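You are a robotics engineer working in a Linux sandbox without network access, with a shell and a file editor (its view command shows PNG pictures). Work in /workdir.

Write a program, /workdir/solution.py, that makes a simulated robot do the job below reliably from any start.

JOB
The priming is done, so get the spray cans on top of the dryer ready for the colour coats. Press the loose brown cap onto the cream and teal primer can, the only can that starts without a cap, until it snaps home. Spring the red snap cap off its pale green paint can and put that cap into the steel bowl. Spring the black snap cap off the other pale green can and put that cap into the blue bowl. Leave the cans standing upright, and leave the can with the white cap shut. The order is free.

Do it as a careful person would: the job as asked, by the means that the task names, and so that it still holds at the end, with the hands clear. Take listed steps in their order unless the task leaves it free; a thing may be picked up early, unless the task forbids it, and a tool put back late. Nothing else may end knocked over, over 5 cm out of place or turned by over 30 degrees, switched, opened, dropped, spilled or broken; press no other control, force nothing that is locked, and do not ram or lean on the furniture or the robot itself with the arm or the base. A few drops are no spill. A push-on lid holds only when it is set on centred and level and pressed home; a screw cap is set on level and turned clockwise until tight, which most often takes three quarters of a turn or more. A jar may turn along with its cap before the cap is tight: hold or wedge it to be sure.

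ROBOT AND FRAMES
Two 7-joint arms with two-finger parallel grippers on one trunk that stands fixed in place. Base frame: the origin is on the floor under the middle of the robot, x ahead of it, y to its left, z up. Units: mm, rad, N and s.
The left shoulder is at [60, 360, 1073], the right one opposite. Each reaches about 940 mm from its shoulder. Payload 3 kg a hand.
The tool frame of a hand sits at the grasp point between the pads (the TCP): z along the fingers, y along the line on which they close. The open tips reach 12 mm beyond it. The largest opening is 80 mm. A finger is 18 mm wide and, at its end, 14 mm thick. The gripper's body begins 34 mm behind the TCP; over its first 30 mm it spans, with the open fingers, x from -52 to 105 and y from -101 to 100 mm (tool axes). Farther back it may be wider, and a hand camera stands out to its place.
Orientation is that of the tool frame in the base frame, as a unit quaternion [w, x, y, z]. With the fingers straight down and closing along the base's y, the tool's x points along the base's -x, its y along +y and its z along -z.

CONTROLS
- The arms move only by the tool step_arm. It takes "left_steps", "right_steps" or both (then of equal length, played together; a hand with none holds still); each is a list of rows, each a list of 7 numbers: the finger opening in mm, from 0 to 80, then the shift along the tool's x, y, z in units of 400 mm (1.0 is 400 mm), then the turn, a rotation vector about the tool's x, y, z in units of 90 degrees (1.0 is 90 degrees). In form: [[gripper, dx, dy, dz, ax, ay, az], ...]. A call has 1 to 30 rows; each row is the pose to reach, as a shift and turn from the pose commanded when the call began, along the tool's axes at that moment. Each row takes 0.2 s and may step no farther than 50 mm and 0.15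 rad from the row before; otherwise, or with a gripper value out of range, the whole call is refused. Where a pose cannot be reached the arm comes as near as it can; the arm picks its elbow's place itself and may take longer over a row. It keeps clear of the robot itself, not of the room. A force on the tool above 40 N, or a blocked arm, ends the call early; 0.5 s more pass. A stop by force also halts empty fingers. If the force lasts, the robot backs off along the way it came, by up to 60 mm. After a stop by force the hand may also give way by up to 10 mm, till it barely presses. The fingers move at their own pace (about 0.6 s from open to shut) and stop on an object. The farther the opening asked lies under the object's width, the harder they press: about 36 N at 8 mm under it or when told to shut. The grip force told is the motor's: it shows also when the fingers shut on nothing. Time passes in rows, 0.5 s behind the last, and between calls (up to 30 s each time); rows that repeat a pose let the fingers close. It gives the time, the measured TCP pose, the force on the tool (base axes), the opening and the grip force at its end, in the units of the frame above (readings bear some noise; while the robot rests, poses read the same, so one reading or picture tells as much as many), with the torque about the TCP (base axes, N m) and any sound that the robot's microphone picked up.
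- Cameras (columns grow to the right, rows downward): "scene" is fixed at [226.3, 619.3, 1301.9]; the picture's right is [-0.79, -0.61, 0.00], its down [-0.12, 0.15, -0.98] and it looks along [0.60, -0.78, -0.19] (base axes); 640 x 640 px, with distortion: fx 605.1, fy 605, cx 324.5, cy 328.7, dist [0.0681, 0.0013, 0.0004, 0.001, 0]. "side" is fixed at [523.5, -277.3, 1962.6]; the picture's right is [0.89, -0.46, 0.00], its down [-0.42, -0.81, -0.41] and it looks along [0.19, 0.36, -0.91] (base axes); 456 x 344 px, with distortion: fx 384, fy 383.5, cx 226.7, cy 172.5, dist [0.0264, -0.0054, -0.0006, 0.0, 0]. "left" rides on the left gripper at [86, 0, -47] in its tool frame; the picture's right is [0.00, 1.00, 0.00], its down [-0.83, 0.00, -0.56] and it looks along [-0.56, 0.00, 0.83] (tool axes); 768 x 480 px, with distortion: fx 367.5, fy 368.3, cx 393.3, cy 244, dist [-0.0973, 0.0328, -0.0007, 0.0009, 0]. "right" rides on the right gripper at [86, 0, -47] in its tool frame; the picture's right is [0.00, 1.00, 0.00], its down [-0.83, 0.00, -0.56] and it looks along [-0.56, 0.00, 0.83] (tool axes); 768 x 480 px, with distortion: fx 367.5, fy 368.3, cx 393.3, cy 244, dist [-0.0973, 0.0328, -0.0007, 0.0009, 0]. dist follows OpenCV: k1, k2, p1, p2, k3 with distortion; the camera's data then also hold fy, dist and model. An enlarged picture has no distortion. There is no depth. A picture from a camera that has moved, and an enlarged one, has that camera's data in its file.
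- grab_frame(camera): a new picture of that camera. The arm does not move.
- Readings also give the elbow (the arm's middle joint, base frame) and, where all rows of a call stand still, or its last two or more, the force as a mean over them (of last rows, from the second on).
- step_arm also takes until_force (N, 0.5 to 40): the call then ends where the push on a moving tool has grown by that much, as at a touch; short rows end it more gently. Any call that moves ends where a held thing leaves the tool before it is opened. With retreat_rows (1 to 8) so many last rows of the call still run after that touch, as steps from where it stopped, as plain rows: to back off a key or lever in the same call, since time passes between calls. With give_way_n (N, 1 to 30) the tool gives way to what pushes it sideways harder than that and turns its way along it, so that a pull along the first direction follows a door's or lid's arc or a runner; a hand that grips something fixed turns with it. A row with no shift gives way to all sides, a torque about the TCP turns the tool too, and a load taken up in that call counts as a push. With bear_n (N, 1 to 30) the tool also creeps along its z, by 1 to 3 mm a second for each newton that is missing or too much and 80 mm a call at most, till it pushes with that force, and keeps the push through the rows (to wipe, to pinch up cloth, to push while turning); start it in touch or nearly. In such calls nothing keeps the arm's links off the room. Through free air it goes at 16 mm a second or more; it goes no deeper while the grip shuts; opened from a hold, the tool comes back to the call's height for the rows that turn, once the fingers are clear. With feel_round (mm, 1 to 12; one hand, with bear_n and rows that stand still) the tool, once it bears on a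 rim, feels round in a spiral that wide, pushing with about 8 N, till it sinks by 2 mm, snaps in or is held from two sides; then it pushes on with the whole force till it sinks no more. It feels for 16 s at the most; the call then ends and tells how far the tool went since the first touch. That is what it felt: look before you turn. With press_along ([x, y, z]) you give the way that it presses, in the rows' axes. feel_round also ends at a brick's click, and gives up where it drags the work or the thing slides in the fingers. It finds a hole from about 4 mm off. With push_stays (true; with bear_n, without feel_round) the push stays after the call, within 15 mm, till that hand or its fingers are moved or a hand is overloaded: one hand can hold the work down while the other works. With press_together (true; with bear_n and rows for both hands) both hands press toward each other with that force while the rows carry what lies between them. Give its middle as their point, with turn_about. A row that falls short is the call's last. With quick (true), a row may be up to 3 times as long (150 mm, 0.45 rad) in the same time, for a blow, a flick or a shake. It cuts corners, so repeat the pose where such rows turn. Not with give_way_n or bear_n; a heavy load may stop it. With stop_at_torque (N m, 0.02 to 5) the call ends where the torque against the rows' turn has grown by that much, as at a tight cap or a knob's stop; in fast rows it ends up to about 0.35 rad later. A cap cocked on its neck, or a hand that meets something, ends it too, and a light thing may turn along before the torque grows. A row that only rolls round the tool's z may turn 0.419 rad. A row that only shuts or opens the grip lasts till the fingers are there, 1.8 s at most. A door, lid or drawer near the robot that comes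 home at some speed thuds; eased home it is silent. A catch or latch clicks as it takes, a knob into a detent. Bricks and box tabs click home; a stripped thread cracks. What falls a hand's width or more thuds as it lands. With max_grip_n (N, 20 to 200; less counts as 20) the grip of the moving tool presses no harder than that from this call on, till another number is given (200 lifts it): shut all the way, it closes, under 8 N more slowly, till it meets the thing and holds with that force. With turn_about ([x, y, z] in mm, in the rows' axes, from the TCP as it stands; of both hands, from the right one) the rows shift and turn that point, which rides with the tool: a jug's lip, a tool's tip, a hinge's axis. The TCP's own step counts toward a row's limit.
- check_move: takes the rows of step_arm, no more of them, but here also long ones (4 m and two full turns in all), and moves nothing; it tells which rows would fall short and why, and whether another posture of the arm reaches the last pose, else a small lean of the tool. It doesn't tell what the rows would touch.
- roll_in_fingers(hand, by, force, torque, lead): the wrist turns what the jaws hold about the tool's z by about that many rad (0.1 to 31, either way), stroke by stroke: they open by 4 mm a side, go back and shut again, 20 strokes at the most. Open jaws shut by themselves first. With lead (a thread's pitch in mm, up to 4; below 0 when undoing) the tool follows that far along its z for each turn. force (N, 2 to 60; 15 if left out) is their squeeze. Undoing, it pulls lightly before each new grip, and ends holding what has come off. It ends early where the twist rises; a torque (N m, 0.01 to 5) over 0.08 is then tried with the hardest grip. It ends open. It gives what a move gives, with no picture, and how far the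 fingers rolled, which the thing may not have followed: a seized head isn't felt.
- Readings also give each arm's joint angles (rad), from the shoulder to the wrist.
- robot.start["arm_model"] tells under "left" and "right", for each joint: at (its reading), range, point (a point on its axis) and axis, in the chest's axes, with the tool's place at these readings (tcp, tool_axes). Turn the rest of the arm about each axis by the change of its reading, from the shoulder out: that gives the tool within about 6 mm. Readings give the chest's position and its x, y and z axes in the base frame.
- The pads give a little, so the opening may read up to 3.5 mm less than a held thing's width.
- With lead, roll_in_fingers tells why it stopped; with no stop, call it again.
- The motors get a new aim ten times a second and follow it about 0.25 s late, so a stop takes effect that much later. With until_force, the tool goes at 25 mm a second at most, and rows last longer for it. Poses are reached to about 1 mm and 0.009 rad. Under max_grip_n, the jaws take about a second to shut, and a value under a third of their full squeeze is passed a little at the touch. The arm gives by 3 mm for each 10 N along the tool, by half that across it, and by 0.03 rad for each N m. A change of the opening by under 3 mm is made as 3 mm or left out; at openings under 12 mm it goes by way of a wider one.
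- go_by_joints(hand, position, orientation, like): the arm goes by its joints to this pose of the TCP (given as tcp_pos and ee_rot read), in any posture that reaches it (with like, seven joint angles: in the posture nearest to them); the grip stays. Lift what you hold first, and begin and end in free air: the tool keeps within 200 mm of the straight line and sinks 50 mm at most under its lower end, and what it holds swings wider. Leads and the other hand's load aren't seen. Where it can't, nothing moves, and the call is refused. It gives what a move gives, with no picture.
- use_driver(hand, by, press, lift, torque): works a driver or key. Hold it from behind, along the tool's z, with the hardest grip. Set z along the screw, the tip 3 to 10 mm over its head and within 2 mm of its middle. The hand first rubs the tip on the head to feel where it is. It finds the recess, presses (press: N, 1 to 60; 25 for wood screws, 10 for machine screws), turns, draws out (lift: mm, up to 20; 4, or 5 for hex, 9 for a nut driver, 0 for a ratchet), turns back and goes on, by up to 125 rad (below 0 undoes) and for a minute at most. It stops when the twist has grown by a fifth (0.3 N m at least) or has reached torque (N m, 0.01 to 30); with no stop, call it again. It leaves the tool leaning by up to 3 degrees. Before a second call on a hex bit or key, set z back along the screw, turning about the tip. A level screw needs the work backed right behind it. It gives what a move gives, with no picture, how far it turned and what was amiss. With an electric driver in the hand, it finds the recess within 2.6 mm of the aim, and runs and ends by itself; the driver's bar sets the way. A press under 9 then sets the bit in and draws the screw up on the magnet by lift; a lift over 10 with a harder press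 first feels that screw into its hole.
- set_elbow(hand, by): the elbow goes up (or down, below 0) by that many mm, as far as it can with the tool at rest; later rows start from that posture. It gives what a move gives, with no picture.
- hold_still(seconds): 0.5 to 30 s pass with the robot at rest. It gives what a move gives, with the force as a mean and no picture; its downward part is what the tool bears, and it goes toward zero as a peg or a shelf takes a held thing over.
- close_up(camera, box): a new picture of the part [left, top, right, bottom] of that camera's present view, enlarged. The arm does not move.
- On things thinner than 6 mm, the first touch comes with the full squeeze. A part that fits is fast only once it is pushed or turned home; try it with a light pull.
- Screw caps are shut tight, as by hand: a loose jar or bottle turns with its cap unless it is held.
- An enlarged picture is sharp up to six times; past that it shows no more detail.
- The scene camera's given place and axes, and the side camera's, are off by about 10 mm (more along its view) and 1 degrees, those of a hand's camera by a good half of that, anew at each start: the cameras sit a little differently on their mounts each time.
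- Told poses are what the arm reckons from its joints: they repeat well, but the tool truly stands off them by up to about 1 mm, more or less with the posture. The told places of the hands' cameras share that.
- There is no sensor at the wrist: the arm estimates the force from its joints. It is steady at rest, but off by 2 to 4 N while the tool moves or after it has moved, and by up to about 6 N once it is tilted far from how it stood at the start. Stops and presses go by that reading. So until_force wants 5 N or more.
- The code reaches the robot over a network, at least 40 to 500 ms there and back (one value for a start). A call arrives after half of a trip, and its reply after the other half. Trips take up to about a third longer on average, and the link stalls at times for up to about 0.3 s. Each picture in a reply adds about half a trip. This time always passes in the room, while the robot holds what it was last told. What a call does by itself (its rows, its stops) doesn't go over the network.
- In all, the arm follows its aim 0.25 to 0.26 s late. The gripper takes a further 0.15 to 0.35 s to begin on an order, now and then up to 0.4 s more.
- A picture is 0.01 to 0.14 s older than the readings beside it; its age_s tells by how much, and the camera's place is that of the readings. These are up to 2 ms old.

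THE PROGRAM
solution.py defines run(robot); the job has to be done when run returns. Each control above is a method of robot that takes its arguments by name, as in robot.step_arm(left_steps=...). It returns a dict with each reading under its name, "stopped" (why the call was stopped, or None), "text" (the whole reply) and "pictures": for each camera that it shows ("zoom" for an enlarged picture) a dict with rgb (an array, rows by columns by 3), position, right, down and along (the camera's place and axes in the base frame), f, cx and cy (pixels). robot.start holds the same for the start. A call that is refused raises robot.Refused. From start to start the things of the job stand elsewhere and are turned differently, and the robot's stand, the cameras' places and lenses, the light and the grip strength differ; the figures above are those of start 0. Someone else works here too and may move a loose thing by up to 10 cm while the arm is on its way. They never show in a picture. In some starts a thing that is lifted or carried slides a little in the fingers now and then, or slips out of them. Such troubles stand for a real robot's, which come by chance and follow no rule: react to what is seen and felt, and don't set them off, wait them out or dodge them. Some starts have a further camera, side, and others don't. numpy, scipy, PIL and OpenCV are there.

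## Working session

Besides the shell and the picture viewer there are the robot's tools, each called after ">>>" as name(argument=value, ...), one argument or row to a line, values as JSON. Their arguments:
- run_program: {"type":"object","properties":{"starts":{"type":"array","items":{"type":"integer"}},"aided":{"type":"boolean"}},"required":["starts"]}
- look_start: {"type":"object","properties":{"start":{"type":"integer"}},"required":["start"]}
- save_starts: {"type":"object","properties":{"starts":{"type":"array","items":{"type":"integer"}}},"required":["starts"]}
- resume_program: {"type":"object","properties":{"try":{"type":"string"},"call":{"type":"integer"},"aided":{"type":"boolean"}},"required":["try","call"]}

Start 0 reads:
t: 0.0
left_tcp_pos: [509.2, 166.1, 1280.1]
left_ee_rot: [0.001, 0.0, 1.0, 0.0]
left_contact_force: [0.0, 0.0, 0.0]
left_wrist_torque: [0.0, 0.0, 0.0]
left_gripper_width: 80.1
left_gripper_force: 0.0
left_joint angles: [0.272, -0.201, 0.117, 1.756, 0.023, 1.585, 0.387]
left_elbow: [74.1, 345.9, 1399.2]
right_tcp_pos: [446.2, -190.8, 1347.1]
right_ee_rot: [-0.001, 0.0, 1.0, 0.0]
right_contact_force: [0.0, 0.0, 0.0]
right_wrist_torque: [0.0, 0.0, 0.0]
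right_gripper_width: 80.1
right_gripper_force: 0.0
right_joint angles: [0.208, -0.342, 0.154, 1.71, 0.052, 1.77, 0.363]
right_elbow: [29.0, -354.1, 1398.2]
chest position: [0.0, -0.0, 1073.1]
chest axes: [[1.0, 0.0, 0.0], [0.0, 1.0, 0.0], [0.0, 0.0, 1.0]]
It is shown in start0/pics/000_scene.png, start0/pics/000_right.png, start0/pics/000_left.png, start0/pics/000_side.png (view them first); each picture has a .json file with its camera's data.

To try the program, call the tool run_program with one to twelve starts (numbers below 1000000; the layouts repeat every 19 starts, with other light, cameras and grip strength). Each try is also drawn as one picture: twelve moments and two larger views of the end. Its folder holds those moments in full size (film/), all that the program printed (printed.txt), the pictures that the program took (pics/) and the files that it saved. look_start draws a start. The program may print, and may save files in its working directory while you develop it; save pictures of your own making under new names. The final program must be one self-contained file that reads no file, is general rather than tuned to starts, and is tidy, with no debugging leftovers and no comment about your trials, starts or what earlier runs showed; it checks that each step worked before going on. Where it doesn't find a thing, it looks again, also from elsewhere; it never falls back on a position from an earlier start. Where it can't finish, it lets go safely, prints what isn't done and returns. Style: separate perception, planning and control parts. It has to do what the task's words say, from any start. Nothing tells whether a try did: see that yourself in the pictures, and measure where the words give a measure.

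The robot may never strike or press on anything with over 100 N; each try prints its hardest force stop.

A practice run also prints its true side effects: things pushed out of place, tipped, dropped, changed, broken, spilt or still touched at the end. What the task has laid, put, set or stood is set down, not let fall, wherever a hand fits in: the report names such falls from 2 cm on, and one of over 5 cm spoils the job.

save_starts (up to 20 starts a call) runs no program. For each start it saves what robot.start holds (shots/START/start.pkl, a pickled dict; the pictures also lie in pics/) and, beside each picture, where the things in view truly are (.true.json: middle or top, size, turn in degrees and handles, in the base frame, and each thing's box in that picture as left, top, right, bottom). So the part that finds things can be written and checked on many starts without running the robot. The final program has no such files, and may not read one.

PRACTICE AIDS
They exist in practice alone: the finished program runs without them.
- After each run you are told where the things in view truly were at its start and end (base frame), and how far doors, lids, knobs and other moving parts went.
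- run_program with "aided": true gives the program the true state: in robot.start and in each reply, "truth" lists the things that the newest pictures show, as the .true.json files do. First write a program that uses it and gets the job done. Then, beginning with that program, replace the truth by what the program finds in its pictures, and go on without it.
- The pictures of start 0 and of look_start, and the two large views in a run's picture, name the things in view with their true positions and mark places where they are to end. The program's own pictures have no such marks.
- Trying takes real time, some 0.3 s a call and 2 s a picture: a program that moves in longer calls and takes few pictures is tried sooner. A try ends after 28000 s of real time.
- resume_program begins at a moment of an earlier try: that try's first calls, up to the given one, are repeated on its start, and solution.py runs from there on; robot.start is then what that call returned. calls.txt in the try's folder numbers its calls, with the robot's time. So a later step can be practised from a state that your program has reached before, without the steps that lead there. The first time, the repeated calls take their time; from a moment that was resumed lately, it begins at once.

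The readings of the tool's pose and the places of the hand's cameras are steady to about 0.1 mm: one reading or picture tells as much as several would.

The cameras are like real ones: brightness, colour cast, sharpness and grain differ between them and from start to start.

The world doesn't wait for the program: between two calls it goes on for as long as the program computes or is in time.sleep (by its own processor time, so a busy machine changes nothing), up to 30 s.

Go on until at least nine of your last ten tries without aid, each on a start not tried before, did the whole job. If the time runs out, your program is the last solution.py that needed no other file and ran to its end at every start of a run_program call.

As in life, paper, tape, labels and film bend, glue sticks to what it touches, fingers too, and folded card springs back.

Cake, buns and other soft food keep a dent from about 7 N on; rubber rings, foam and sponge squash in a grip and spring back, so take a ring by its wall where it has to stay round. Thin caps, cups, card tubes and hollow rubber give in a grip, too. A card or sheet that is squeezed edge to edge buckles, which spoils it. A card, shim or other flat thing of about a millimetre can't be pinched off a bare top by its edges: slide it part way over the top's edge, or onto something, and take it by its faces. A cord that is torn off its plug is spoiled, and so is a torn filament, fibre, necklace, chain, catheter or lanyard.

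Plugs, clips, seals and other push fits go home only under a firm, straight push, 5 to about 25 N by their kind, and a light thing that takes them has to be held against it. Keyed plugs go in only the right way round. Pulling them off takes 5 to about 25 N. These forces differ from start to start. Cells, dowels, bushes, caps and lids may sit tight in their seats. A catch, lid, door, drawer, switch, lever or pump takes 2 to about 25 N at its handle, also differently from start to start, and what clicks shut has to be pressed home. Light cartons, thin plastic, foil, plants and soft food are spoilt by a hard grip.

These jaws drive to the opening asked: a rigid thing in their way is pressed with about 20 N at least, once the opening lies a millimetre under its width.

```bash
cd /workdir; ls -laR . | head -50; cat start0/pics/*.json; nproc; free -g; python3 -c "import cv2, scipy, numpy; print(cv2.__version__, scipy.__version__, numpy.__version__)"
```

```text
.:
total 16
drwxr-xr-x  4 agent agent 4096 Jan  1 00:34 .
drwxr-xr-x 22 root  root  4096 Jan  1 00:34 ..
drwxr-xr-x  2 agent agent 4096 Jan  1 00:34 pics
drwxr-xr-x  3 agent agent 4096 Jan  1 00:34 start0

./pics:
total 8
drwxr-xr-x 2 agent agent 4096 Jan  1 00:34 .
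drwxr-xr-x 4 agent agent 4096 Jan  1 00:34 ..

./start0:
total 12
drwxr-xr-x 3 agent agent 4096 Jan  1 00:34 .
drwxr-xr-x 4 agent agent 4096 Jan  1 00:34 ..
drwxr-xr-x 2 agent agent 4096 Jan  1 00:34 pics

./start0/pics:
total 2048
drwxr-xr-x 2 agent agent   4096 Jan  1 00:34 .
drwxr-xr-x 3 agent agent   4096 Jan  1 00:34 ..
-rw-r--r-- 1 agent agent    273 Jan  1  1970 000_left.json
-rw-r--r-- 1 agent agent 578957 Jan  1  1970 000_left.png
-rw-r--r-- 1 agent agent    271 Jan  1  1970 000_right.json
-rw-r--r-- 1 agent agent 557117 Jan  1  1970 000_right.png
-rw-r--r-- 1 agent agent    272 Jan  1  1970 000_scene.json
-rw-r--r-- 1 agent agent 659645 Jan  1  1970 000_scene.png
-rw-r--r-- 1 agent agent    272 Jan  1  1970 000_side.json
-rw-r--r-- 1 agent agent 265783 Jan  1  1970 000_side.png
{"position": [423.4, 166.6, 1326.8], "right": [0.0004, 1.0, -0.0012], "down": [0.8264, 0.0003, 0.5631], "along": [0.5631, -0.0012, -0.8264], "f": 367.5, "cx": 393.3, "cy": 244.0, "fy": 368.3, "dist": [-0.0973, 0.0328, -0.0007, 0.0009, 0], "model": "radial", "age_s": 0.045}{"position": [360.9, -190.7, 1395.0], "right": [0.001, 1.0, -0.0], "down": [0.8276, -0.0007, 0.5614], "along": [0.5614, -0.0006, -0.8276], "f": 367.5, "cx": 393.3, "cy": 244.0, "fy": 368.3, "dist": [-0.0973, 0.0328, -0.0007, 0.0009, 0], "model": "radial", "age_s": 0.046}{"position": [226.3, 619.3, 1301.9], "right": [-0.7935, -0.6086, 0.0], "down": [-0.1154, 0.1505, -0.9819], "along": [0.5976, -0.7791, -0.1896], "f": 605.1, "cx": 324.5, "cy": 328.7, "fy": 605.0, "dist": [0.0681, 0.0013, 0.0004, 0.001, 0], "model": "radial", "age_s": 0.07}{"position": [523.5, -277.3, 1962.6], "right": [0.8891, -0.4577, 0.0], "down": [-0.4176, -0.8113, -0.4092], "along": [0.1873, 0.3638, -0.9124], "f": 384.0, "cx": 226.7, "cy": 172.5, "fy":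 383.5, "dist": [0.0264, -0.0054, -0.0006, 0.0, 0], "model": "radial", "age_s": 0.08}2
               total        used        free      shared  buff/cache   available
Mem:               3           0           3           0           0           3
Swap:              0           0           0
4.12.0 1.16.1 2.3.5
```

View /workdir/start0/pics/000_scene.png

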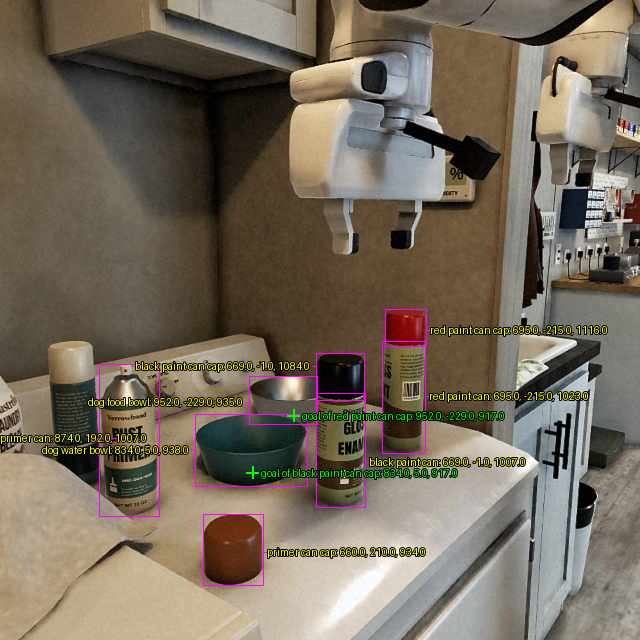

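View /workdir/start0/pics/000_right.png

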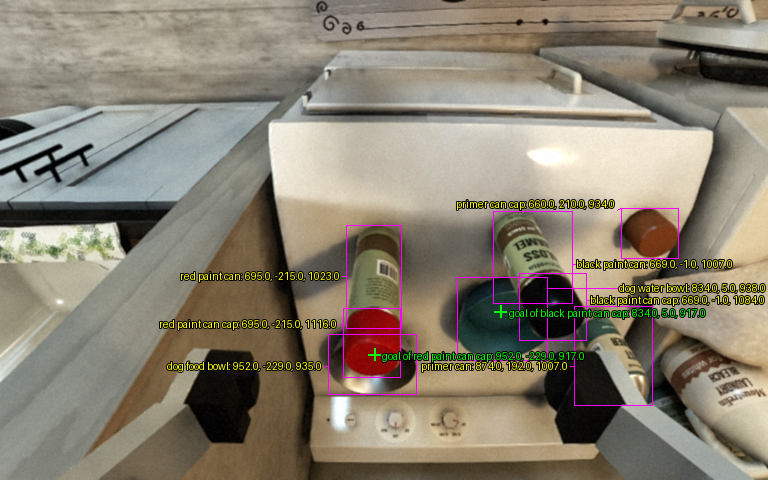

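View /workdir/start0/pics/000_left.png

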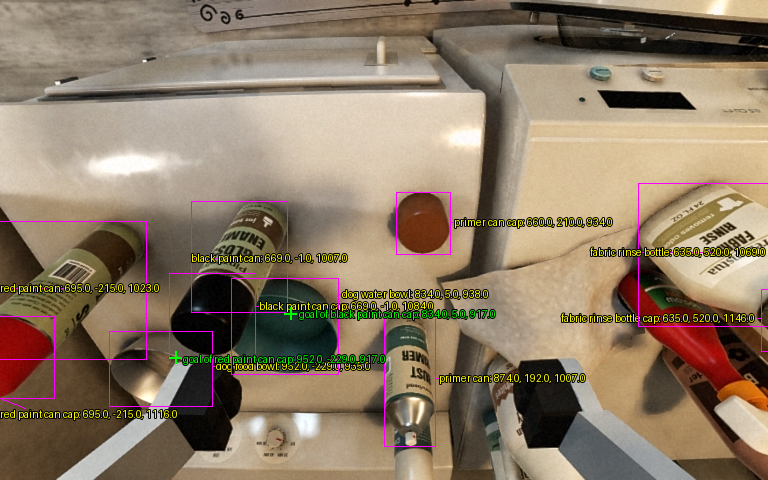

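View /workdir/start0/pics/000_side.png

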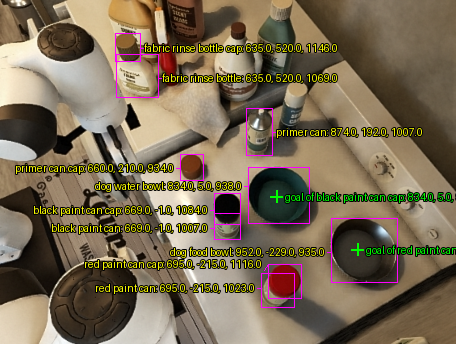

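>>> save_starts(
  starts=[0,1,2,3,4,5,6,7,8,9,10,11,12,13,14,15,16,17,18,19],
)

```text
shots/0: start.pkl, pics/000_scene.true.json, pics/000_right.true.json, pics/000_left.true.json, pics/000_side.true.json
shots/1: start.pkl, pics/000_scene.true.json, pics/000_right.true.json, pics/000_left.true.json, pics/000_side.true.json
shots/2: start.pkl, pics/000_scene.true.json, pics/000_right.true.json, pics/000_left.true.json, pics/000_side.true.json
shots/3: start.pkl, pics/000_scene.true.json, pics/000_right.true.json, pics/000_left.true.json, pics/000_side.true.json
shots/4: start.pkl, pics/000_scene.true.json, pics/000_right.true.json, pics/000_left.true.json, pics/000_side.true.json
shots/5: start.pkl, pics/000_scene.true.json, pics/000_right.true.json, pics/000_left.true.json, pics/000_side.true.json
shots/6: start.pkl, pics/000_scene.true.json, pics/000_right.true.json, pics/000_left.true.json, pics/000_side.true.json
shots/7: start.pkl, pics/000_scene.true.json, pics/000_right.true.json, pics/000_left.true.json, pics/000_side.true.json
shots/8: start.pkl, pics/000_scene.true.json, pics/000_right.true.json, pics/000_left.true.json, pics/000_side.true.json
shots/9: start.pkl, pics/000_scene.true.json, pics/000_right.true.json, pics/000_left.true.json, pics/000_side.true.json
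shots/10: start.pkl, pics/000_scene.true.json, pics/000_right.true.json, pics/000_left.true.json, pics/000_side.true.json
shots/11: start.pkl, pics/000_scene.true.json, pics/000_right.true.json, pics/000_left.true.json, pics/000_side.true.json
shots/12: start.pkl, pics/000_scene.true.json, pics/000_right.true.json, pics/000_left.true.json, pics/000_side.true.json
shots/13: start.pkl, pics/000_scene.true.json, pics/000_right.true.json, pics/000_left.true.json, pics/000_side.true.json
shots/14: start.pkl, pics/000_scene.true.json, pics/000_right.true.json, pics/000_left.true.json, pics/000_side.true.json
shots/15: start.pkl, pics/000_scene.true.json, pics/000_right.true.json, pics/000_left.true.json, pics/000_side.true.json
shots/16: start.pkl, pics/000_scene.true.json, pics/000_right.true.json, pics/000_left.true.json, pics/000_side.true.json
shots/17: start.pkl, pics/000_scene.true.json, pics/000_right.true.json, pics/000_left.true.json, pics/000_side.true.json
shots/18: start.pkl, pics/000_scene.true.json, pics/000_right.true.json, pics/000_left.true.json, pics/000_side.true.json
shots/19: start.pkl, pics/000_scene.true.json, pics/000_right.true.json, pics/000_left.true.json, pics/000_side.true.json
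```

```bash
cd /workdir; ls -R shots/0; cat shots/0/pics/000_scene.true.json; echo; cat shots/0/pics/000_side.true.json; python3 -c "
import pickle
s=pickle.load(open('shots/0/start.pkl','rb'))
for k,v in s.items():
    if k=='pictures':
        for c,p in v.items(): print(c,{a:(b if a!='rgb' else b.shape) for a,b in p.items()})
    else: print(k,':',v)
"
```

```text
shots/0:
pics
start.pkl

shots/0/pics:
000_left.json
000_left.png
000_left.true.json
000_right.json
000_right.png
000_right.true.json
000_scene.json
000_scene.png
000_scene.true.json
000_side.json
000_side.png
000_side.true.json
{"time_s": 0.0, "things": [{"name": "primer can", "centre": [874.0, 192.0, 1007.0], "size": [66.0, 64.0, 194.0], "yaw": -128.0, "tilt": 0, "foot_top_z": [910.0, 1104.0], "box": [99, 364, 159, 516]}, {"name": "red paint can", "centre": [695.0, -215.0, 1023.0], "size": [66.0, 64.0, 226.0], "yaw": 121.0, "tilt": 0, "foot_top_z": [910.0, 1136.0], "box": [382, 341, 425, 453]}, {"name": "red paint can cap", "centre": [695.0, -215.0, 1116.0], "size": [65.0, 65.0, 48.0], "yaw": 121.0, "tilt": 0, "foot_top_z": [1092.0, 1140.0], "box": [385, 309, 426, 346]}, {"name": "dog food bowl", "centre": [952.0, -229.0, 935.0], "size": [170.0, 170.0, 51.0], "yaw": 121.0, "tilt": 0, "foot_top_z": [910.0, 961.0], "box": [249, 376, 317, 424]}, {"name": "black paint can", "centre": [669.0, -1.0, 1007.0], "size": [66.0, 64.0, 194.0], "yaw": -93.0, "tilt": 0, "foot_top_z": [910.0, 1104.0], "box": [316, 393, 365, 507]}, {"name": "black paint can cap", "centre": [669.0, -1.0, 1084.0], "size": [65.0, 65.0, 48.0], "yaw": -93.0, "tilt": 0, "foot_top_z": [1060.0, 1108.0], "box": [316, 353, 364, 400]}, {"name": "dog water bowl", "centre": [834.0, 5.0, 938.0], "size": [170.0, 170.0, 56.0], "yaw": 88.0, "tilt": 0, "foot_top_z":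 [910.0, 966.0], "box": [195, 414, 307, 486]}, {"name": "primer can cap", "centre": [660.0, 210.0, 934.0], "size": [65.0, 65.0, 48.0], "yaw": 0.0, "tilt": 0, "foot_top_z": [910.0, 958.0], "box": [203, 514, 263, 585]}, {"name": "fabric rinse bottle cap", "centre": [635.0, 520.0, 1146.0], "size": [54.0, 54.0, 50.0], "yaw": -48.0, "tilt": 0, "foot_top_z": [1121.0, 1171.0]}, {"name": "fabric rinse bottle", "centre": [635.0, 520.0, 1069.0], "size": [108.0, 67.0, 198.0], "yaw": -48.0, "tilt": 0, "foot_top_z": [970.0, 1168.0]}]}
{"time_s": 0.0, "things": [{"name": "primer can", "centre": [874.0, 192.0, 1007.0], "size": [66.0, 64.0, 194.0], "yaw": -128.0, "tilt": 0, "foot_top_z": [910.0, 1104.0], "box": [246, 108, 272, 155]}, {"name": "red paint can", "centre": [695.0, -215.0, 1023.0], "size": [66.0, 64.0, 226.0], "yaw": 121.0, "tilt": 0, "foot_top_z": [910.0, 1136.0], "box": [261, 273, 294, 307]}, {"name": "red paint can cap", "centre": [695.0, -215.0, 1116.0], "size": [65.0, 65.0, 48.0], "yaw": 121.0, "tilt": 0, "foot_top_z": [1092.0, 1140.0], "box": [268, 264, 301, 298]}, {"name": "dog food bowl", "centre": [952.0, -229.0, 935.0], "size": [170.0, 170.0, 51.0], "yaw": 121.0, "tilt": 0, "foot_top_z": [910.0, 961.0], "box": [331, 218, 397, 282]}, {"name": "black paint can", "centre": [669.0, -1.0, 1007.0], "size": [66.0, 64.0, 194.0], "yaw": -93.0, "tilt": 0, "foot_top_z": [910.0, 1104.0], "box": [214, 213, 240, 239]}, {"name": "black paint can cap", "centre": [669.0, -1.0, 1084.0], "size": [65.0, 65.0, 48.0], "yaw": -93.0, "tilt": 0, "foot_top_z": [1060.0, 1108.0], "box": [214, 193, 240, 224]}, {"name": "dog water bowl", "centre": [834.0, 5.0, 938.0], "size": [170.0, 170.0, 56.0], "yaw": 88.0, "tilt": 0, "foot_top_z": [910.0, 966.0], "box": [248, 167, 309, 223]}, {"name": "primer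 can cap", "centre": [660.0, 210.0, 934.0], "size": [65.0, 65.0, 48.0], "yaw": 0.0, "tilt": 0, "foot_top_z": [910.0, 958.0], "box": [180, 154, 203, 180]}, {"name": "fabric rinse bottle cap", "centre": [635.0, 520.0, 1146.0], "size": [54.0, 54.0, 50.0], "yaw": -48.0, "tilt": 0, "foot_top_z": [1121.0, 1171.0], "box": [115, 33, 140, 61]}, {"name": "fabric rinse bottle", "centre": [635.0, 520.0, 1069.0], "size": [108.0, 67.0, 198.0], "yaw": -48.0, "tilt": 0, "foot_top_z": [970.0, 1168.0], "box": [116, 54, 158, 97]}]}stopped : None
text : t: 0.0
left_tcp_pos: [509.2, 166.1, 1280.1]
left_ee_rot: [0.001, 0.0, 1.0, 0.0]
left_contact_force: [0.0, 0.0, 0.0]
left_wrist_torque: [0.0, 0.0, 0.0]
left_gripper_width: 80.1
left_gripper_force: 0.0
left_joint angles: [0.272, -0.201, 0.117, 1.756, 0.023, 1.585, 0.387]
left_elbow: [74.1, 345.9, 1399.2]
right_tcp_pos: [446.2, -190.8, 1347.1]
right_ee_rot: [-0.001, 0.0, 1.0, 0.0]
right_contact_force: [0.0, 0.0, 0.0]
right_wrist_torque: [0.0, 0.0, 0.0]
right_gripper_width: 80.1
right_gripper_force: 0.0
right_joint angles: [0.208, -0.342, 0.154, 1.71, 0.052, 1.77, 0.363]
right_elbow: [29.0, -354.1, 1398.2]
chest position: [0.0, -0.0, 1073.1]
chest axes: [[1.0, 0.0, 0.0], [0.0, 1.0, 0.0], [0.0, 0.0, 1.0]]
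t : 0.0
left_tcp_pos : [509.2, 166.1, 1280.1]
left_ee_rot : [0.001, 0.0, 1.0, 0.0]
left_contact_force : [0.0, 0.0, 0.0]
left_wrist_torque : [0.0, 0.0, 0.0]
left_gripper_width : 80.1
left_gripper_force : 0.0
left_joint angles : [0.272, -0.201, 0.117, 1.756, 0.023, 1.585, 0.387]
left_elbow : [74.1, 345.9, 1399.2]
right_tcp_pos : [446.2, -190.8, 1347.1]
right_ee_rot : [-0.001, 0.0, 1.0, 0.0]
right_contact_force : [0.0, 0.0, 0.0]
right_wrist_torque : [0.0, 0.0, 0.0]
right_gripper_width : 80.1
right_gripper_force : 0.0
right_joint angles : [0.208, -0.342, 0.154, 1.71, 0.052, 1.77, 0.363]
right_elbow : [29.0, -354.1, 1398.2]
chest position : [0.0, -0.0, 1073.1]
chest axes : [[1.0, 0.0, 0.0], [0.0, 1.0, 0.0], [0.0, 0.0, 1.0]]
scene {'position': array([ 226.3,  619.3, 1301.9]), 'right': array([-0.7935, -0.6086,  0.    ]), 'down': array([-0.1154,  0.1505, -0.9819]), 'along': array([ 0.5976, -0.7791, -0.1896]), 'f': 605.1, 'cx': 324.5, 'cy': 328.7, 'fy': 605.0, 'dist': array([0.0681, 0.0013, 0.0004, 0.001 , 0.    ]), 'model': 'radial', 'age_s': 0.07, 'rgb': (640, 640, 3)}
right {'position': array([ 360.9, -190.7, 1395. ]), 'right': array([ 0.001,  1.   , -0.   ]), 'down': array([ 8.276e-01, -7.000e-04,  5.614e-01]), 'along': array([ 5.614e-01, -6.000e-04, -8.276e-01]), 'f': 367.5, 'cx': 393.3, 'cy': 244.0, 'fy': 368.3, 'dist': array([-0.0973,  0.0328, -0.0007,  0.0009,  0.    ]), 'model': 'radial', 'age_s': 0.046, 'rgb': (480, 768, 3)}
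left {'position': array([ 423.4,  166.6, 1326.8]), 'right': array([ 4.0e-04,  1.0e+00, -1.2e-03]), 'down': array([8.264e-01, 3.000e-04, 5.631e-01]), 'along': array([ 0.5631, -0.0012, -0.8264]), 'f': 367.5, 'cx': 393.3, 'cy': 244.0, 'fy': 368.3, 'dist': array([-0.0973,  0.0328, -0.0007,  0.0009,  0.    ]), 'model': 'radial', 'age_s': 0.045, 'rgb': (480, 768, 3)}
side {'position': array([ 523.5, -277.3, 1962.6]), 'right': array([ 0.8891, -0.4577,  0.    ]), 'down': array([-0.4176, -0.8113, -0.4092]), 'along': array([ 0.1873,  0.3638, -0.9124]), 'f': 384.0, 'cx': 226.7, 'cy': 172.5, 'fy': 383.5, 'dist': array([ 0.0264, -0.0054, -0.0006,  0.    ,  0.    ]), 'model': 'radial', 'age_s': 0.08, 'rgb': (344, 456, 3)}
arm_model : {'left': {'at': [0.27279, -0.20124, 0.11711, 1.75632, 0.02356, 1.58406, 0.38781], 'range': [[-2.86234, 2.86234], [-1.72788, 1.72788], [-2.86234, 2.86234], [0.10472, 3.03687], [-2.86234, 2.86234], [-0.57596, 3.12414], [-3.64774, 2.07694]], 'point': [[60.0, 360.0, 0.0], [60.0, 360.0, 0.0], [-0.8, 377.0, 309.6], [73.9, 346.1, 326.0], [427.5, 199.6, 414.0], [427.5, 199.6, 414.0], [509.1, 166.2, 307.1]], 'axis': [[0.0, 0.0, -1.0], [0.2694, 0.963, 0.0], [0.1925, -0.0538, -0.9798], [0.3778, 0.9256, 0.0234], [-0.9256, 0.3782, -0.0144], [0.3782, 0.9257, -0.0002], [-0.001, 0.0006, 1.0]], 'slides': [False, False, False, False, False, False, False], 'tcp': [509.2, 166.2, 207.1], 'tool_axes': [[-1.0, 0.0001, -0.001], [0.0001, 1.0, -0.0006], [0.001, -0.0006, -1.0]]}, 'right': {'at': [0.20769, -0.34226, 0.15307, 1.7113, 0.05288, 1.76941, 0.36285], 'range': [[-2.86234, 2.86234], [-1.72788, 1.72788], [-2.86234, 2.86234], [0.10472, 3.03687], [-2.86234, 2.86234], [-0.57596, 3.12414], [-3.64774, 2.07694]], 'point': [[60.0, -360.0, 0.0], [60.0, -360.0, 0.0], [-43.8, -381.9, 297.7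], [28.8, -353.7, 325.0], [364.2, -222.0, 481.3], [364.2, -222.0, 481.3], [446.4, -190.8, 374.2]], 'axis': [[0.0, 0.0, 1.0], [-0.2061, 0.9785, 0.0], [-0.3284, -0.0692, 0.942], [-0.3443, 0.9375, -0.0512], [0.9169, 0.3474, 0.1966], [-0.3545, 0.9351, 0.0007], [-0.001, 0.0004, -1.0]], 'slides': [False, False, False, False, False, False, False], 'tcp': [446.3, -190.8, 274.2], 'tool_axes': [[-1.0, 0.0005, 0.001], [0.0005, 1.0, 0.0004], [-0.001, 0.0004, -1.0]]}}
```

```bash
cd /workdir; mkdir -p dev; cat > dev/summ.py <<'E'
import pickle,json,glob,numpy as np,cv2
for i in range(20):
    s=pickle.load(open(f'shots/{i}/start.pkl','rb'))
    th={}
    for f in glob.glob(f'shots/{i}/pics/*.true.json'):
        for t in json.load(open(f))['things']: th[t['name']]=t
    print(i,list(s['pictures']),s['left_tcp_pos'],s['right_tcp_pos'],s['chest position'], s['pictures']['scene']['position'])
    for n,t in sorted(th.items()):
        print('    ',n,t['centre'],t['size'],t['foot_top_z'],t['yaw'],t['tilt'])
E
python3 dev/summ.py
```

```text
0 ['scene', 'right', 'left', 'side'] [509.2, 166.1, 1280.1] [446.2, -190.8, 1347.1] [0.0, -0.0, 1073.1] [ 226.3  619.3 1301.9]
     black paint can [669.0, -1.0, 1007.0] [66.0, 64.0, 194.0] [910.0, 1104.0] -93.0 0
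     black paint can cap [669.0, -1.0, 1084.0] [65.0, 65.0, 48.0] [1060.0, 1108.0] -93.0 0
     dog food bowl [952.0, -229.0, 935.0] [170.0, 170.0, 51.0] [910.0, 961.0] 121.0 0
     dog water bowl [834.0, 5.0, 938.0] [170.0, 170.0, 56.0] [910.0, 966.0] 88.0 0
     fabric rinse bottle [635.0, 520.0, 1069.0] [108.0, 67.0, 198.0] [970.0, 1168.0] -48.0 0
     fabric rinse bottle cap [635.0, 520.0, 1146.0] [54.0, 54.0, 50.0] [1121.0, 1171.0] -48.0 0
     primer can [874.0, 192.0, 1007.0] [66.0, 64.0, 194.0] [910.0, 1104.0] -128.0 0
     primer can cap [660.0, 210.0, 934.0] [65.0, 65.0, 48.0] [910.0, 958.0] 0.0 0
     red paint can [695.0, -215.0, 1023.0] [66.0, 64.0, 226.0] [910.0, 1136.0] 121.0 0
     red paint can cap [695.0, -215.0, 1116.0] [65.0, 65.0, 48.0] [1092.0, 1140.0] 121.0 0
1 ['scene', 'right', 'left', 'side'] [471.6, 114.0, 1337.2] [442.6, -198.7, 1361.4] [-0.1, -0.2, 1073.0] [ -47.4 -654.2 1285.6]
     black paint can [531.0, -73.0, 1007.0] [66.0, 64.0, 194.0] [910.0, 1104.0] 24.0 0
     black paint can cap [531.0, -73.0, 1084.0] [65.0, 65.0, 48.0] [1060.0, 1108.0] 24.0 0
     dog food bowl [708.0, -238.0, 935.0] [170.0, 170.0, 51.0] [910.0, 961.0] 62.0 0
     dog water bowl [892.0, 49.0, 938.0] [170.0, 170.0, 56.0] [910.0, 966.0] -75.0 0
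     fabric rinse bottle cap [485.0, 520.0, 1146.0] [54.0, 54.0, 50.0] [1121.0, 1171.0] -48.0 0
     primer can [492.0, 110.0, 1007.0] [66.0, 64.0, 194.0] [910.0, 1104.0] 159.0 0
     primer can cap [510.0, 210.0, 934.0] [65.0, 65.0, 48.0] [910.0, 958.0] 0.0 0
     red paint can [496.0, -186.0, 1023.0] [66.0, 64.0, 226.0] [910.0, 1136.0] 120.0 0
     red paint can cap [496.0, -186.0, 1116.0] [65.0, 65.0, 48.0] [1092.0, 1140.0] 120.0 0
     seal conditioner can cap [840.0, 200.0, 1091.0] [57.0, 57.0, 48.0] [1067.0, 1115.0] 0.0 0
2 ['scene', 'right', 'left', 'side'] [483.2, 45.2, 1326.8] [542.4, -309.6, 1330.0] [-0.1, -0.0, 1073.2] [ -79.  -674.6 1435.6]
     black paint can [587.0, -32.0, 1007.0] [66.0, 64.0, 194.0] [910.0, 1104.0] 74.0 0
     black paint can cap [587.0, -32.0, 1084.0] [65.0, 65.0, 48.0] [1060.0, 1108.0] 74.0 0
     dog food bowl [886.0, -256.0, 935.0] [170.0, 170.0, 51.0] [910.0, 961.0] 89.0 0
     dog water bowl [730.0, -70.0, 938.0] [170.0, 170.0, 56.0] [910.0, 966.0] 0.0 0
     primer can [642.0, 85.0, 1007.0] [66.0, 64.0, 194.0] [910.0, 1104.0] 84.0 0
     primer can cap [510.0, 110.0, 934.0] [65.0, 65.0, 48.0] [910.0, 958.0] 0.0 0
     red paint can [490.0, -436.0, 1023.0] [66.0, 64.0, 226.0] [910.0, 1136.0] -18.0 0
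     red paint can cap [490.0, -436.0, 1116.0] [65.0, 65.0, 48.0] [1092.0, 1140.0] -18.0 0
     seal conditioner can cap [840.0, 100.0, 1091.0] [57.0, 57.0, 48.0] [1067.0, 1115.0] 0.0 0Traceback (most recent call last):
  File "/workdir/dev/summ.py", line 9, in <module>
    print('    ',n,t['centre'],t['size'],t['foot_top_z'],t['yaw'],t['tilt'])
                               ~^^^^^^^^
KeyError: 'size'
```

```bash
cd /workdir; cat > dev/mont.py <<'E'
import pickle,numpy as np,cv2
S=[pickle.load(open(f'shots/{i}/start.pkl','rb')) for i in range(20)]
def mont(cam,idx,cols,sz,name):
    ims=[]
    for i in idx:
        p=S[i]['pictures'].get(cam)
        im=cv2.resize(p['rgb'][:,:,::-1],sz,interpolation=cv2.INTER_AREA) if p else np.zeros((sz[1],sz[0],3),np.uint8)
        im=im.copy();cv2.putText(im,str(i),(5,25),0,0.9,(0,255,255),2);ims.append(im)
    while len(ims)%cols: ims.append(ims[0]*0)
    cv2.imwrite(name,np.vstack([np.hstack(ims[r:r+cols]) for r in range(0,len(ims),cols)]))
mont('scene',range(20),5,(400,400),'dev/m_scene.png')
mont('side',range(20),5,(400,300),'dev/m_side.png')
mont('right',range(20),4,(480,300),'dev/m_right.png')
mont('left',range(20),4,(480,300),'dev/m_left.png')
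E
python3 dev/mont.py
```

```text
(no output)
```

```bash
cd /workdir; cat > dev/summ.py <<'E'
import pickle,json,glob,numpy as np,cv2
for i in range(20):
    s=pickle.load(open(f'shots/{i}/start.pkl','rb'))
    th={}
    for f in glob.glob(f'shots/{i}/pics/*.true.json'):
        for t in json.load(open(f))['things']: th[t['name']]=t
    print(i,len(s['pictures']),s['left_tcp_pos'],s['right_tcp_pos'],s['chest position'], s['pictures']['scene']['position'])
    for n,t in sorted(th.items()):
        if 'size' not in t: print('   ',t); continue
        if n in('black paint can cap','red paint can cap') or 'rinse' in n: continue
        print('    ',n,[int(v) for v in t['centre']],[int(v) for v in t['size']],int(t['foot_top_z'][0]),t['tilt'] or '')
E
python3 dev/summ.py
```

```text
0 4 [509.2, 166.1, 1280.1] [446.2, -190.8, 1347.1] [0.0, -0.0, 1073.1] [ 226.3  619.3 1301.9]
     black paint can [669, -1, 1007] [66, 64, 194] 910 
     dog food bowl [952, -229, 935] [170, 170, 51] 910 
     dog water bowl [834, 5, 938] [170, 170, 56] 910 
     primer can [874, 192, 1007] [66, 64, 194] 910 
     primer can cap [660, 210, 934] [65, 65, 48] 910 
     red paint can [695, -215, 1023] [66, 64, 226] 910 
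1 4 [471.6, 114.0, 1337.2] [442.6, -198.7, 1361.4] [-0.1, -0.2, 1073.0] [ -47.4 -654.2 1285.6]
     black paint can [531, -73, 1007] [66, 64, 194] 910 
     dog food bowl [708, -238, 935] [170, 170, 51] 910 
     dog water bowl [892, 49, 938] [170, 170, 56] 910 
     primer can [492, 110, 1007] [66, 64, 194] 910 
     primer can cap [510, 210, 934] [65, 65, 48] 910 
     red paint can [496, -186, 1023] [66, 64, 226] 910 
     seal conditioner can cap [840, 200, 1091] [57, 57, 48] 1067 
2 4 [483.2, 45.2, 1326.8] [542.4, -309.6, 1330.0] [-0.1, -0.0, 1073.2] [ -79.  -674.6 1435.6]
     black paint can [587, -32, 1007] [66, 64, 194] 910 
     dog food bowl [886, -256, 935] [170, 170, 51] 910 
     dog water bowl [730, -70, 938] [170, 170, 56] 910 
     primer can [642, 85, 1007] [66, 64, 194] 910 
     primer can cap [510, 110, 934] [65, 65, 48] 910 
     red paint can [490, -436, 1023] [66, 64, 226] 910 
     seal conditioner can cap [840, 100, 1091] [57, 57, 48] 1067 
    {'name': 'white pressing cloth', 'centre': [636.0, 298.0, 995.0], 'corners': [[715.0, 444.0, 971.0], [494.0, 366.0, 971.0], [605.0, 139.0, 937.0], [676.0, 179.0, 970.0]], 'top_z': 1058.0, 'own_corners': [[605.0, 139.0, 937.0], [702.0, 289.0, 970.0], [715.0, 444.0, 971.0], [494.0, 366.0, 971.0]], 'lies_open': 0.51, 'box': [462, 111, 678, 295]}
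3 4 [598.6, 263.7, 1294.2] [468.7, -269.9, 1289.4] [0.1, 0.1, 1072.9] [ 266.2  616.4 1453.7]
     black paint can [692, -70, 1007] [66, 64, 194] 910 
     bleach jug [909, 379, 1090] [146, 132, 240] 970 
     dog food bowl [935, -233, 935] [170, 170, 51] 910 
     dog water bowl [880, 30, 938] [170, 170, 56] 910 
     laundry detergent jug [705, 644, 1114] [163, 88, 288] 970 
     primer can [805, 171, 1007] [66, 64, 194] 910 
     primer can cap [660, 210, 934] [65, 65, 48] 910 
     red paint can [695, -256, 1023] [66, 64, 226] 910 
     seal conditioner can cap [990, 200, 1091] [57, 57, 48] 1067 
     stain spray [740, 520, 1083] [99, 52, 225] 970 1
    {'name': 'stain spray trigger', 'centre': [751.0, 550.0, 1150.0], 'handles': [[753.0, 556.0, 1145.0]], 'moves': 'turns', 'axis': [-0.94, 0.34, 0.0], 'pivot': [749.0, 546.0, 1173.0], 'now': -0.0, 'shut_open': [0.0, 20.0], 'box': [714, 322, 752, 356]}
    {'name': 'white pressing cloth', 'centre': [786.0, 398.0, 995.0], 'corners': [[865.0, 544.0, 971.0], [644.0, 466.0, 971.0], [755.0, 239.0, 937.0], [826.0, 279.0, 970.0]], 'top_z': 1058.0, 'own_corners': [[755.0, 239.0, 937.0], [852.0, 389.0, 970.0], [865.0, 544.0, 971.0], [644.0, 466.0, 971.0]], 'lies_open': 0.51, 'box': [377, 150, 601, 338]}
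4 4 [527.3, 273.2, 1324.0] [449.8, -182.1, 1289.9] [0.2, 0.1, 1073.2] [ 167.8 1047.3 1431.2]
     black paint can [711, 81, 1007] [66, 64, 194] 910 
     dog food bowl [778, -214, 935] [170, 170, 51] 910 
     dog water bowl [882, 90, 938] [170, 170, 56] 910 
     primer can [760, 250, 1007] [66, 64, 194] 910 
     primer can cap [610, 260, 934] [65, 65, 48] 910 
     red paint can [616, -29, 1023] [66, 64, 226] 910 
     stain spray [690, 570, 1083] [99, 52, 225] 970 1
    {'name': 'stain spray trigger', 'centre': [701.0, 600.0, 1150.0], 'handles': [[703.0, 606.0, 1145.0]], 'moves': 'turns', 'axis': [-0.94, 0.34, 0.0], 'pivot': [699.0, 596.0, 1173.0], 'now': -0.0, 'shut_open': [0.0, 20.0], 'box': [716, 317, 748, 346]}
    {'name': 'white pressing cloth', 'centre': [736.0, 448.0, 995.0], 'corners': [[815.0, 594.0, 971.0], [594.0, 516.0, 971.0], [705.0, 289.0, 937.0], [776.0, 329.0, 970.0]], 'top_z': 1058.0, 'own_corners': [[705.0, 289.0, 937.0], [802.0, 439.0, 970.0], [815.0, 594.0, 971.0], [594.0, 516.0, 971.0]], 'lies_open': 0.51, 'box': [401, 158, 610, 330]}
5 4 [461.2, 148.8, 1298.5] [594.2, -219.4, 1291.9] [0.0, 0.1, 1073.0] [ 173.9  615.7 1359.1]
     black paint can [753, -139, 1007] [66, 64, 194] 910 
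     dog food bowl [925, -227, 935] [170, 170, 51] 910 
     dog water bowl [836, 9, 938] [170, 170, 56] 910 
     primer can [712, 182, 1007] [66, 64, 194] 910 
     primer can cap [610, 210, 934] [65, 65, 48] 910 
     red paint can [599, -89, 1023] [66, 64, 226] 910 
6 4 [481.6, 260.8, 1294.9] [558.4, -210.4, 1313.8] [-0.1, -0.0, 1072.8] [1050.6  689.8 1458. ]
     black paint can [577, 72, 1007] [66, 64, 194] 910 
     bleach jug [809, 379, 1090] [146, 132, 240] 970 
     dog food bowl [862, -200, 935] [170, 170, 51] 910 
     dog water bowl [923, 35, 938] [170, 170, 56] 910 
     laundry detergent jug [605, 644, 1114] [163, 88, 288] 970 
     laundry detergent jug cap [600, 650, 1239] [58, 58, 45] 1216 
     primer can [679, 146, 1007] [66, 64, 194] 910 
     primer can cap [560, 210, 934] [65, 65, 48] 910 
     red paint can [648, -109, 1023] [66, 64, 226] 910 
     stain spray [640, 520, 1083] [99, 52, 225] 970 1
    {'name': 'stain spray trigger', 'centre': [651.0, 550.0, 1150.0], 'handles': [[653.0, 556.0, 1145.0]], 'moves': 'turns', 'axis': [-0.94, 0.34, 0.0], 'pivot': [649.0, 546.0, 1173.0], 'now': -0.0, 'shut_open': [0.0, 20.0], 'box': [714, 342, 754, 380]}
    {'name': 'white pressing cloth', 'centre': [686.0, 398.0, 995.0], 'corners': [[765.0, 544.0, 971.0], [544.0, 466.0, 971.0], [655.0, 239.0, 937.0], [726.0, 279.0, 970.0]], 'top_z': 1058.0, 'own_corners': [[655.0, 239.0, 937.0], [752.0, 389.0, 970.0], [765.0, 544.0, 971.0], [544.0, 466.0, 971.0]], 'lies_open': 0.51, 'box': [377, 162, 602, 349]}
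7 4 [515.9, 311.3, 1376.5] [476.2, -92.0, 1363.9] [0.0, -0.1, 1073.0] [ 775.2  814.8 1473.3]
     black paint can [701, 149, 1007] [66, 64, 194] 910 
     dog food bowl [940, -159, 935] [170, 170, 51] 910 
     dog water bowl [861, 70, 938] [170, 170, 56] 910 
     laundry detergent jug cap [700, 700, 1239] [58, 58, 45] 1216 
     primer can [841, 220, 1007] [66, 64, 194] 910 
     red paint can [668, -1, 1023] [66, 64, 226] 910 
    {'name': 'stain spray trigger', 'centre': [751.0, 600.0, 1150.0], 'handles': [[753.0, 606.0, 1145.0]], 'moves': 'turns', 'axis': [-0.94, 0.34, 0.0], 'pivot': [749.0, 596.0, 1173.0], 'now': -0.0, 'shut_open': [0.0, 20.0], 'box': [636, 319, 660, 345]}
8 4 [528.3, 185.1, 1294.3] [438.2, -208.0, 1349.5] [0.1, 0.0, 1073.1] [ 659.3  783.  1455.2]
     black paint can [625, 6, 1007] [66, 64, 194] 910 
     bleach jug [809, 379, 1090] [146, 132, 240] 970 
     dog food bowl [858, -265, 935] [170, 170, 51] 910 
     dog water bowl [921, -2, 938] [170, 170, 56] 910 
     primer can [750, 166, 1007] [66, 64, 194] 910 
     primer can cap [560, 210, 934] [65, 65, 48] 910 
     red paint can [568, -235, 1023] [66, 64, 226] 910 
     seal conditioner can cap [890, 200, 1091] [57, 57, 48] 1067 
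     stain spray [640, 520, 1083] [99, 52, 225] 970 1
    {'name': 'stain spray trigger', 'centre': [651.0, 550.0, 1150.0], 'handles': [[653.0, 556.0, 1145.0]], 'moves': 'turns', 'axis': [-0.94, 0.34, 0.0], 'pivot': [649.0, 546.0, 1173.0], 'now': -0.0, 'shut_open': [0.0, 20.0]}
    {'name': 'white pressing cloth', 'centre': [686.0, 398.0, 995.0], 'corners': [[765.0, 544.0, 971.0], [544.0, 466.0, 971.0], [655.0, 239.0, 937.0], [726.0, 279.0, 970.0]], 'top_z': 1058.0, 'own_corners': [[655.0, 239.0, 937.0], [752.0, 389.0, 970.0], [765.0, 544.0, 971.0], [544.0, 466.0, 971.0]], 'lies_open': 0.51, 'box': [441, 123, 667, 316]}
9 4 [480.9, 229.0, 1373.4] [438.9, -206.2, 1317.5] [-0.1, -0.0, 1073.0] [ 639.4  813.4 1391.8]
     black paint can [636, 10, 1007] [66, 64, 194] 910 
     dog food bowl [830, -143, 935] [170, 170, 51] 910 
     dog water bowl [896, 103, 938] [170, 170, 56] 910 
     primer can [634, 127, 1007] [66, 64, 194] 910 
     red paint can [631, -261, 1023] [66, 64, 226] 910 
10 4 [513.4, 253.1, 1298.2] [459.6, -155.0, 1283.9] [-0.0, -0.2, 1072.9] [ 991.   688.9 1460.9]
     black paint can [537, 85, 1007] [66, 64, 194] 910 
     bleach jug [759, 379, 1090] [146, 132, 240] 970 
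     dog food bowl [705, -221, 935] [170, 170, 51] 910 
     dog water bowl [881, 53, 938] [170, 170, 56] 910 
     laundry detergent jug [555, 644, 1114] [163, 88, 288] 970 
     primer can [700, 179, 1007] [66, 64, 194] 910 
     primer can cap [510, 210, 934] [65, 65, 48] 910 
     red paint can [504, -229, 1023] [66, 64, 226] 910 
     seal conditioner can cap [840, 200, 1091] [57, 57, 48] 1067 
     stain spray [590, 520, 1083] [99, 52, 225] 970 1
    {'name': 'stain spray trigger', 'centre': [601.0, 550.0, 1150.0], 'handles': [[603.0, 556.0, 1145.0]], 'moves': 'turns', 'axis': [-0.94, 0.34, 0.0], 'pivot': [599.0, 546.0, 1173.0], 'now': -0.0, 'shut_open': [0.0, 20.0], 'box': [778, 273, 793, 283]}
    {'name': 'white pressing cloth', 'centre': [636.0, 398.0, 995.0], 'corners': [[715.0, 544.0, 971.0], [494.0, 466.0, 971.0], [605.0, 239.0, 937.0], [676.0, 279.0, 970.0]], 'top_z': 1058.0, 'own_corners': [[605.0, 239.0, 937.0], [702.0, 389.0, 970.0], [715.0, 544.0, 971.0], [494.0, 466.0, 971.0]], 'lies_open': 0.51, 'box': [378, 83, 624, 296]}
11 4 [572.3, 170.5, 1268.6] [393.1, -285.4, 1373.8] [0.1, 0.1, 1073.1] [ 177.8 -685.1 1481.9]
     black paint can [664, -87, 1007] [66, 64, 194] 910 
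     bleach jug [909, 329, 1090] [146, 132, 240] 970 
     dog food bowl [931, -252, 935] [170, 170, 51] 910 
     dog water bowl [874, -6, 938] [170, 170, 56] 910 
     laundry detergent jug cap [700, 600, 1239] [58, 58, 45] 1216 
     primer can [710, 67, 1007] [66, 64, 194] 910 
     primer can cap [660, 160, 934] [65, 65, 48] 910 
     red paint can [727, -309, 1023] [66, 64, 226] 910 
     stain spray [740, 470, 1083] [99, 52, 225] 970 1
    {'name': 'stain spray trigger', 'centre': [751.0, 500.0, 1150.0], 'handles': [[753.0, 506.0, 1145.0]], 'moves': 'turns', 'axis': [-0.94, 0.34, 0.0], 'pivot': [749.0, 496.0, 1173.0], 'now': -0.0, 'shut_open': [0.0, 20.0], 'box': [768, 372, 793, 403]}
    {'name': 'washer start button', 'centre': [489.0, 368.0, 881.0], 'handles': [[485.0, 368.0, 882.0]], 'moves': 'slides', 'axis': [0.95, 0.0, -0.31], 'now': -0.0, 'shut_open': [0.0, 4.0], 'box': [576, 6, 602, 22]}
    {'name': 'white pressing cloth', 'centre': [786.0, 348.0, 995.0], 'corners': [[865.0, 494.0, 971.0], [644.0, 416.0, 971.0], [755.0, 189.0, 937.0], [826.0, 229.0, 970.0]], 'top_z': 1058.0, 'own_corners': [[755.0, 189.0, 937.0], [852.0, 339.0, 970.0], [865.0, 494.0, 971.0], [644.0, 416.0, 971.0]], 'lies_open': 0.51, 'box': [409, 187, 637, 374]}
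12 4 [453.9, 171.7, 1375.0] [469.4, -123.6, 1280.8] [-0.1, 0.1, 1073.0] [ 885.8  734.6 1486. ]
     black paint can [622, 109, 1007] [66, 64, 194] 910 
     dog food bowl [964, -270, 935] [170, 170, 51] 910 
     dog water bowl [831, -45, 938] [170, 170, 56] 910 
     primer can [807, 162, 1007] [66, 64, 194] 910 
     red paint can [623, -52, 1023] [66, 64, 226] 910 
13 4 [491.0, 223.2, 1308.5] [527.1, -145.6, 1324.9] [0.0, 0.2, 1072.9] [ 213.5  692.  1361.1]
     black paint can [524, 11, 1007] [66, 64, 194] 910 
     bleach jug [759, 379, 1090] [146, 132, 240] 970 
     dog food bowl [606, -275, 935] [170, 170, 51] 910 
     dog water bowl [891, 23, 938] [170, 170, 56] 910 
     primer can [752, 187, 1007] [66, 64, 194] 910 
     primer can cap [510, 210, 934] [65, 65, 48] 910 
     red paint can [661, 5, 1023] [66, 64, 226] 910 
     seal conditioner can cap [840, 200, 1091] [57, 57, 48] 1067 
     stain spray [590, 520, 1083] [99, 52, 225] 970 1
    {'name': 'stain spray trigger', 'centre': [601.0, 550.0, 1150.0], 'handles': [[603.0, 556.0, 1145.0]], 'moves': 'turns', 'axis': [-0.94, 0.34, 0.0], 'pivot': [599.0, 546.0, 1173.0], 'now': -0.0, 'shut_open': [0.0, 20.0], 'box': [774, 276, 793, 290]}
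    {'name': 'white pressing cloth', 'centre': [636.0, 398.0, 995.0], 'corners': [[715.0, 544.0, 971.0], [494.0, 466.0, 971.0], [605.0, 239.0, 937.0], [676.0, 279.0, 970.0]], 'top_z': 1058.0, 'own_corners': [[605.0, 239.0, 937.0], [702.0, 389.0, 970.0], [715.0, 544.0, 971.0], [494.0, 466.0, 971.0]], 'lies_open': 0.51, 'box': [406, 101, 634, 297]}
14 4 [481.3, 242.3, 1317.1] [602.8, -182.0, 1275.9] [0.0, 0.1, 1072.9] [ 862.   689.1 1468. ]
     black paint can [587, 135, 1007] [66, 64, 194] 910 
     dog food bowl [761, -156, 935] [170, 170, 51] 910 
     dog water bowl [743, 76, 938] [170, 170, 56] 910 
     primer can [776, 234, 1007] [66, 64, 194] 910 
     primer can cap [560, 260, 934] [65, 65, 48] 910 
     red paint can [579, -10, 1023] [66, 64, 226] 910 
     stain spray [640, 570, 1083] [99, 52, 225] 970 1
    {'name': 'stain spray trigger', 'centre': [651.0, 600.0, 1150.0], 'handles': [[653.0, 606.0, 1145.0]], 'moves': 'turns', 'axis': [-0.94, 0.34, 0.0], 'pivot': [649.0, 596.0, 1173.0], 'now': -0.0, 'shut_open': [0.0, 20.0], 'box': [755, 320, 788, 348]}
    {'name': 'white pressing cloth', 'centre': [686.0, 448.0, 995.0], 'corners': [[765.0, 594.0, 971.0], [544.0, 516.0, 971.0], [655.0, 289.0, 937.0], [726.0, 329.0, 970.0]], 'top_z': 1058.0, 'own_corners': [[655.0, 289.0, 937.0], [752.0, 439.0, 970.0], [765.0, 594.0, 971.0], [544.0, 516.0, 971.0]], 'lies_open': 0.51, 'box': [424, 158, 635, 334]}
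15 4 [451.2, 178.5, 1339.1] [492.0, -221.1, 1304.4] [0.0, 0.1, 1073.0] [ 153.7 -661.1 1331.7]
     black paint can [636, 34, 1007] [66, 64, 194] 910 
     dog food bowl [853, -220, 935] [170, 170, 51] 910 
     dog water bowl [814, -6, 938] [170, 170, 56] 910 
     primer can [897, 192, 1007] [66, 64, 194] 910 
     red paint can [669, -262, 1023] [66, 64, 226] 910 
16 4 [459.5, 155.5, 1359.8] [461.8, -149.1, 1344.8] [-0.1, -0.0, 1072.9] [ 283.4  580.7 1436.3]
     black paint can [654, 26, 1007] [66, 64, 194] 910 
     dog food bowl [943, -249, 935] [170, 170, 51] 910 
     dog water bowl [914, 0, 938] [170, 170, 56] 910 
     primer can [760, 145, 1007] [66, 64, 194] 910 
     red paint can [636, -105, 1023] [66, 64, 226] 910 
17 4 [590.6, 206.6, 1291.5] [430.0, -225.0, 1369.9] [-0.1, -0.1, 1072.9] [ 162.4  616.3 1314.1]
     black paint can [561, 11, 1007] [66, 64, 194] 910 
     bleach jug [809, 329, 1090] [146, 132, 240] 970 
     dog food bowl [816, -289, 935] [170, 170, 51] 910 
     dog water bowl [862, -17, 938] [170, 170, 56] 910 
     primer can [772, 131, 1007] [66, 64, 194] 910 
     primer can cap [560, 160, 934] [65, 65, 48] 910 
     red paint can [624, -316, 1023] [66, 64, 226] 910 
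     seal conditioner can [890, 150, 1010] [58, 57, 201] 910 
     seal conditioner can cap [890, 150, 1091] [57, 57, 48] 1067 
     softener bottle [935, 335, 1105] [110, 72, 270] 970 
     stain spray [640, 470, 1083] [99, 52, 225] 970 1
    {'name': 'white pressing cloth', 'centre': [686.0, 348.0, 995.0], 'corners': [[765.0, 494.0, 971.0], [544.0, 416.0, 971.0], [655.0, 189.0, 937.0], [726.0, 229.0, 970.0]], 'top_z': 1058.0, 'own_corners': [[655.0, 189.0, 937.0], [752.0, 339.0, 970.0], [765.0, 494.0, 971.0], [544.0, 416.0, 971.0]], 'lies_open': 0.51, 'box': [380, 63, 629, 280]}
18 4 [559.8, 170.6, 1293.2] [442.0, -200.9, 1292.0] [-0.1, -0.1, 1073.0] [ 745.6  807.8 1300.1]
     black paint can [738, 28, 1007] [66, 64, 194] 910 
     dog food bowl [846, -223, 935] [170, 170, 51] 910 
     dog water bowl [880, 80, 938] [170, 170, 56] 910 
     primer can [693, 132, 1007] [66, 64, 194] 910 
     primer can cap [660, 260, 934] [65, 65, 48] 910 
     red paint can [664, -287, 1023] [66, 64, 226] 910 
19 4 [525.5, 236.2, 1347.7] [499.1, -184.2, 1323.4] [0.1, -0.0, 1073.2] [ 130.  -586.1 1467.3]
     black paint can [669, -1, 1007] [66, 64, 194] 910 
     dog food bowl [952, -229, 935] [170, 170, 51] 910 
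     dog water bowl [834, 5, 938] [170, 170, 56] 910 
     primer can [874, 192, 1007] [66, 64, 194] 910 
     primer can cap [660, 210, 934] [65, 65, 48] 910 
     red paint can [695, -215, 1023] [66, 64, 226] 910 
    {'name': 'stain spray trigger', 'centre': [751.0, 550.0, 1150.0], 'handles': [[753.0, 556.0, 1145.0]], 'moves': 'turns', 'axis': [-0.94, 0.34, 0.0], 'pivot': [749.0, 546.0, 1173.0], 'now': -0.0, 'shut_open': [0.0, 20.0], 'box': [678, 331, 708, 360]}
```

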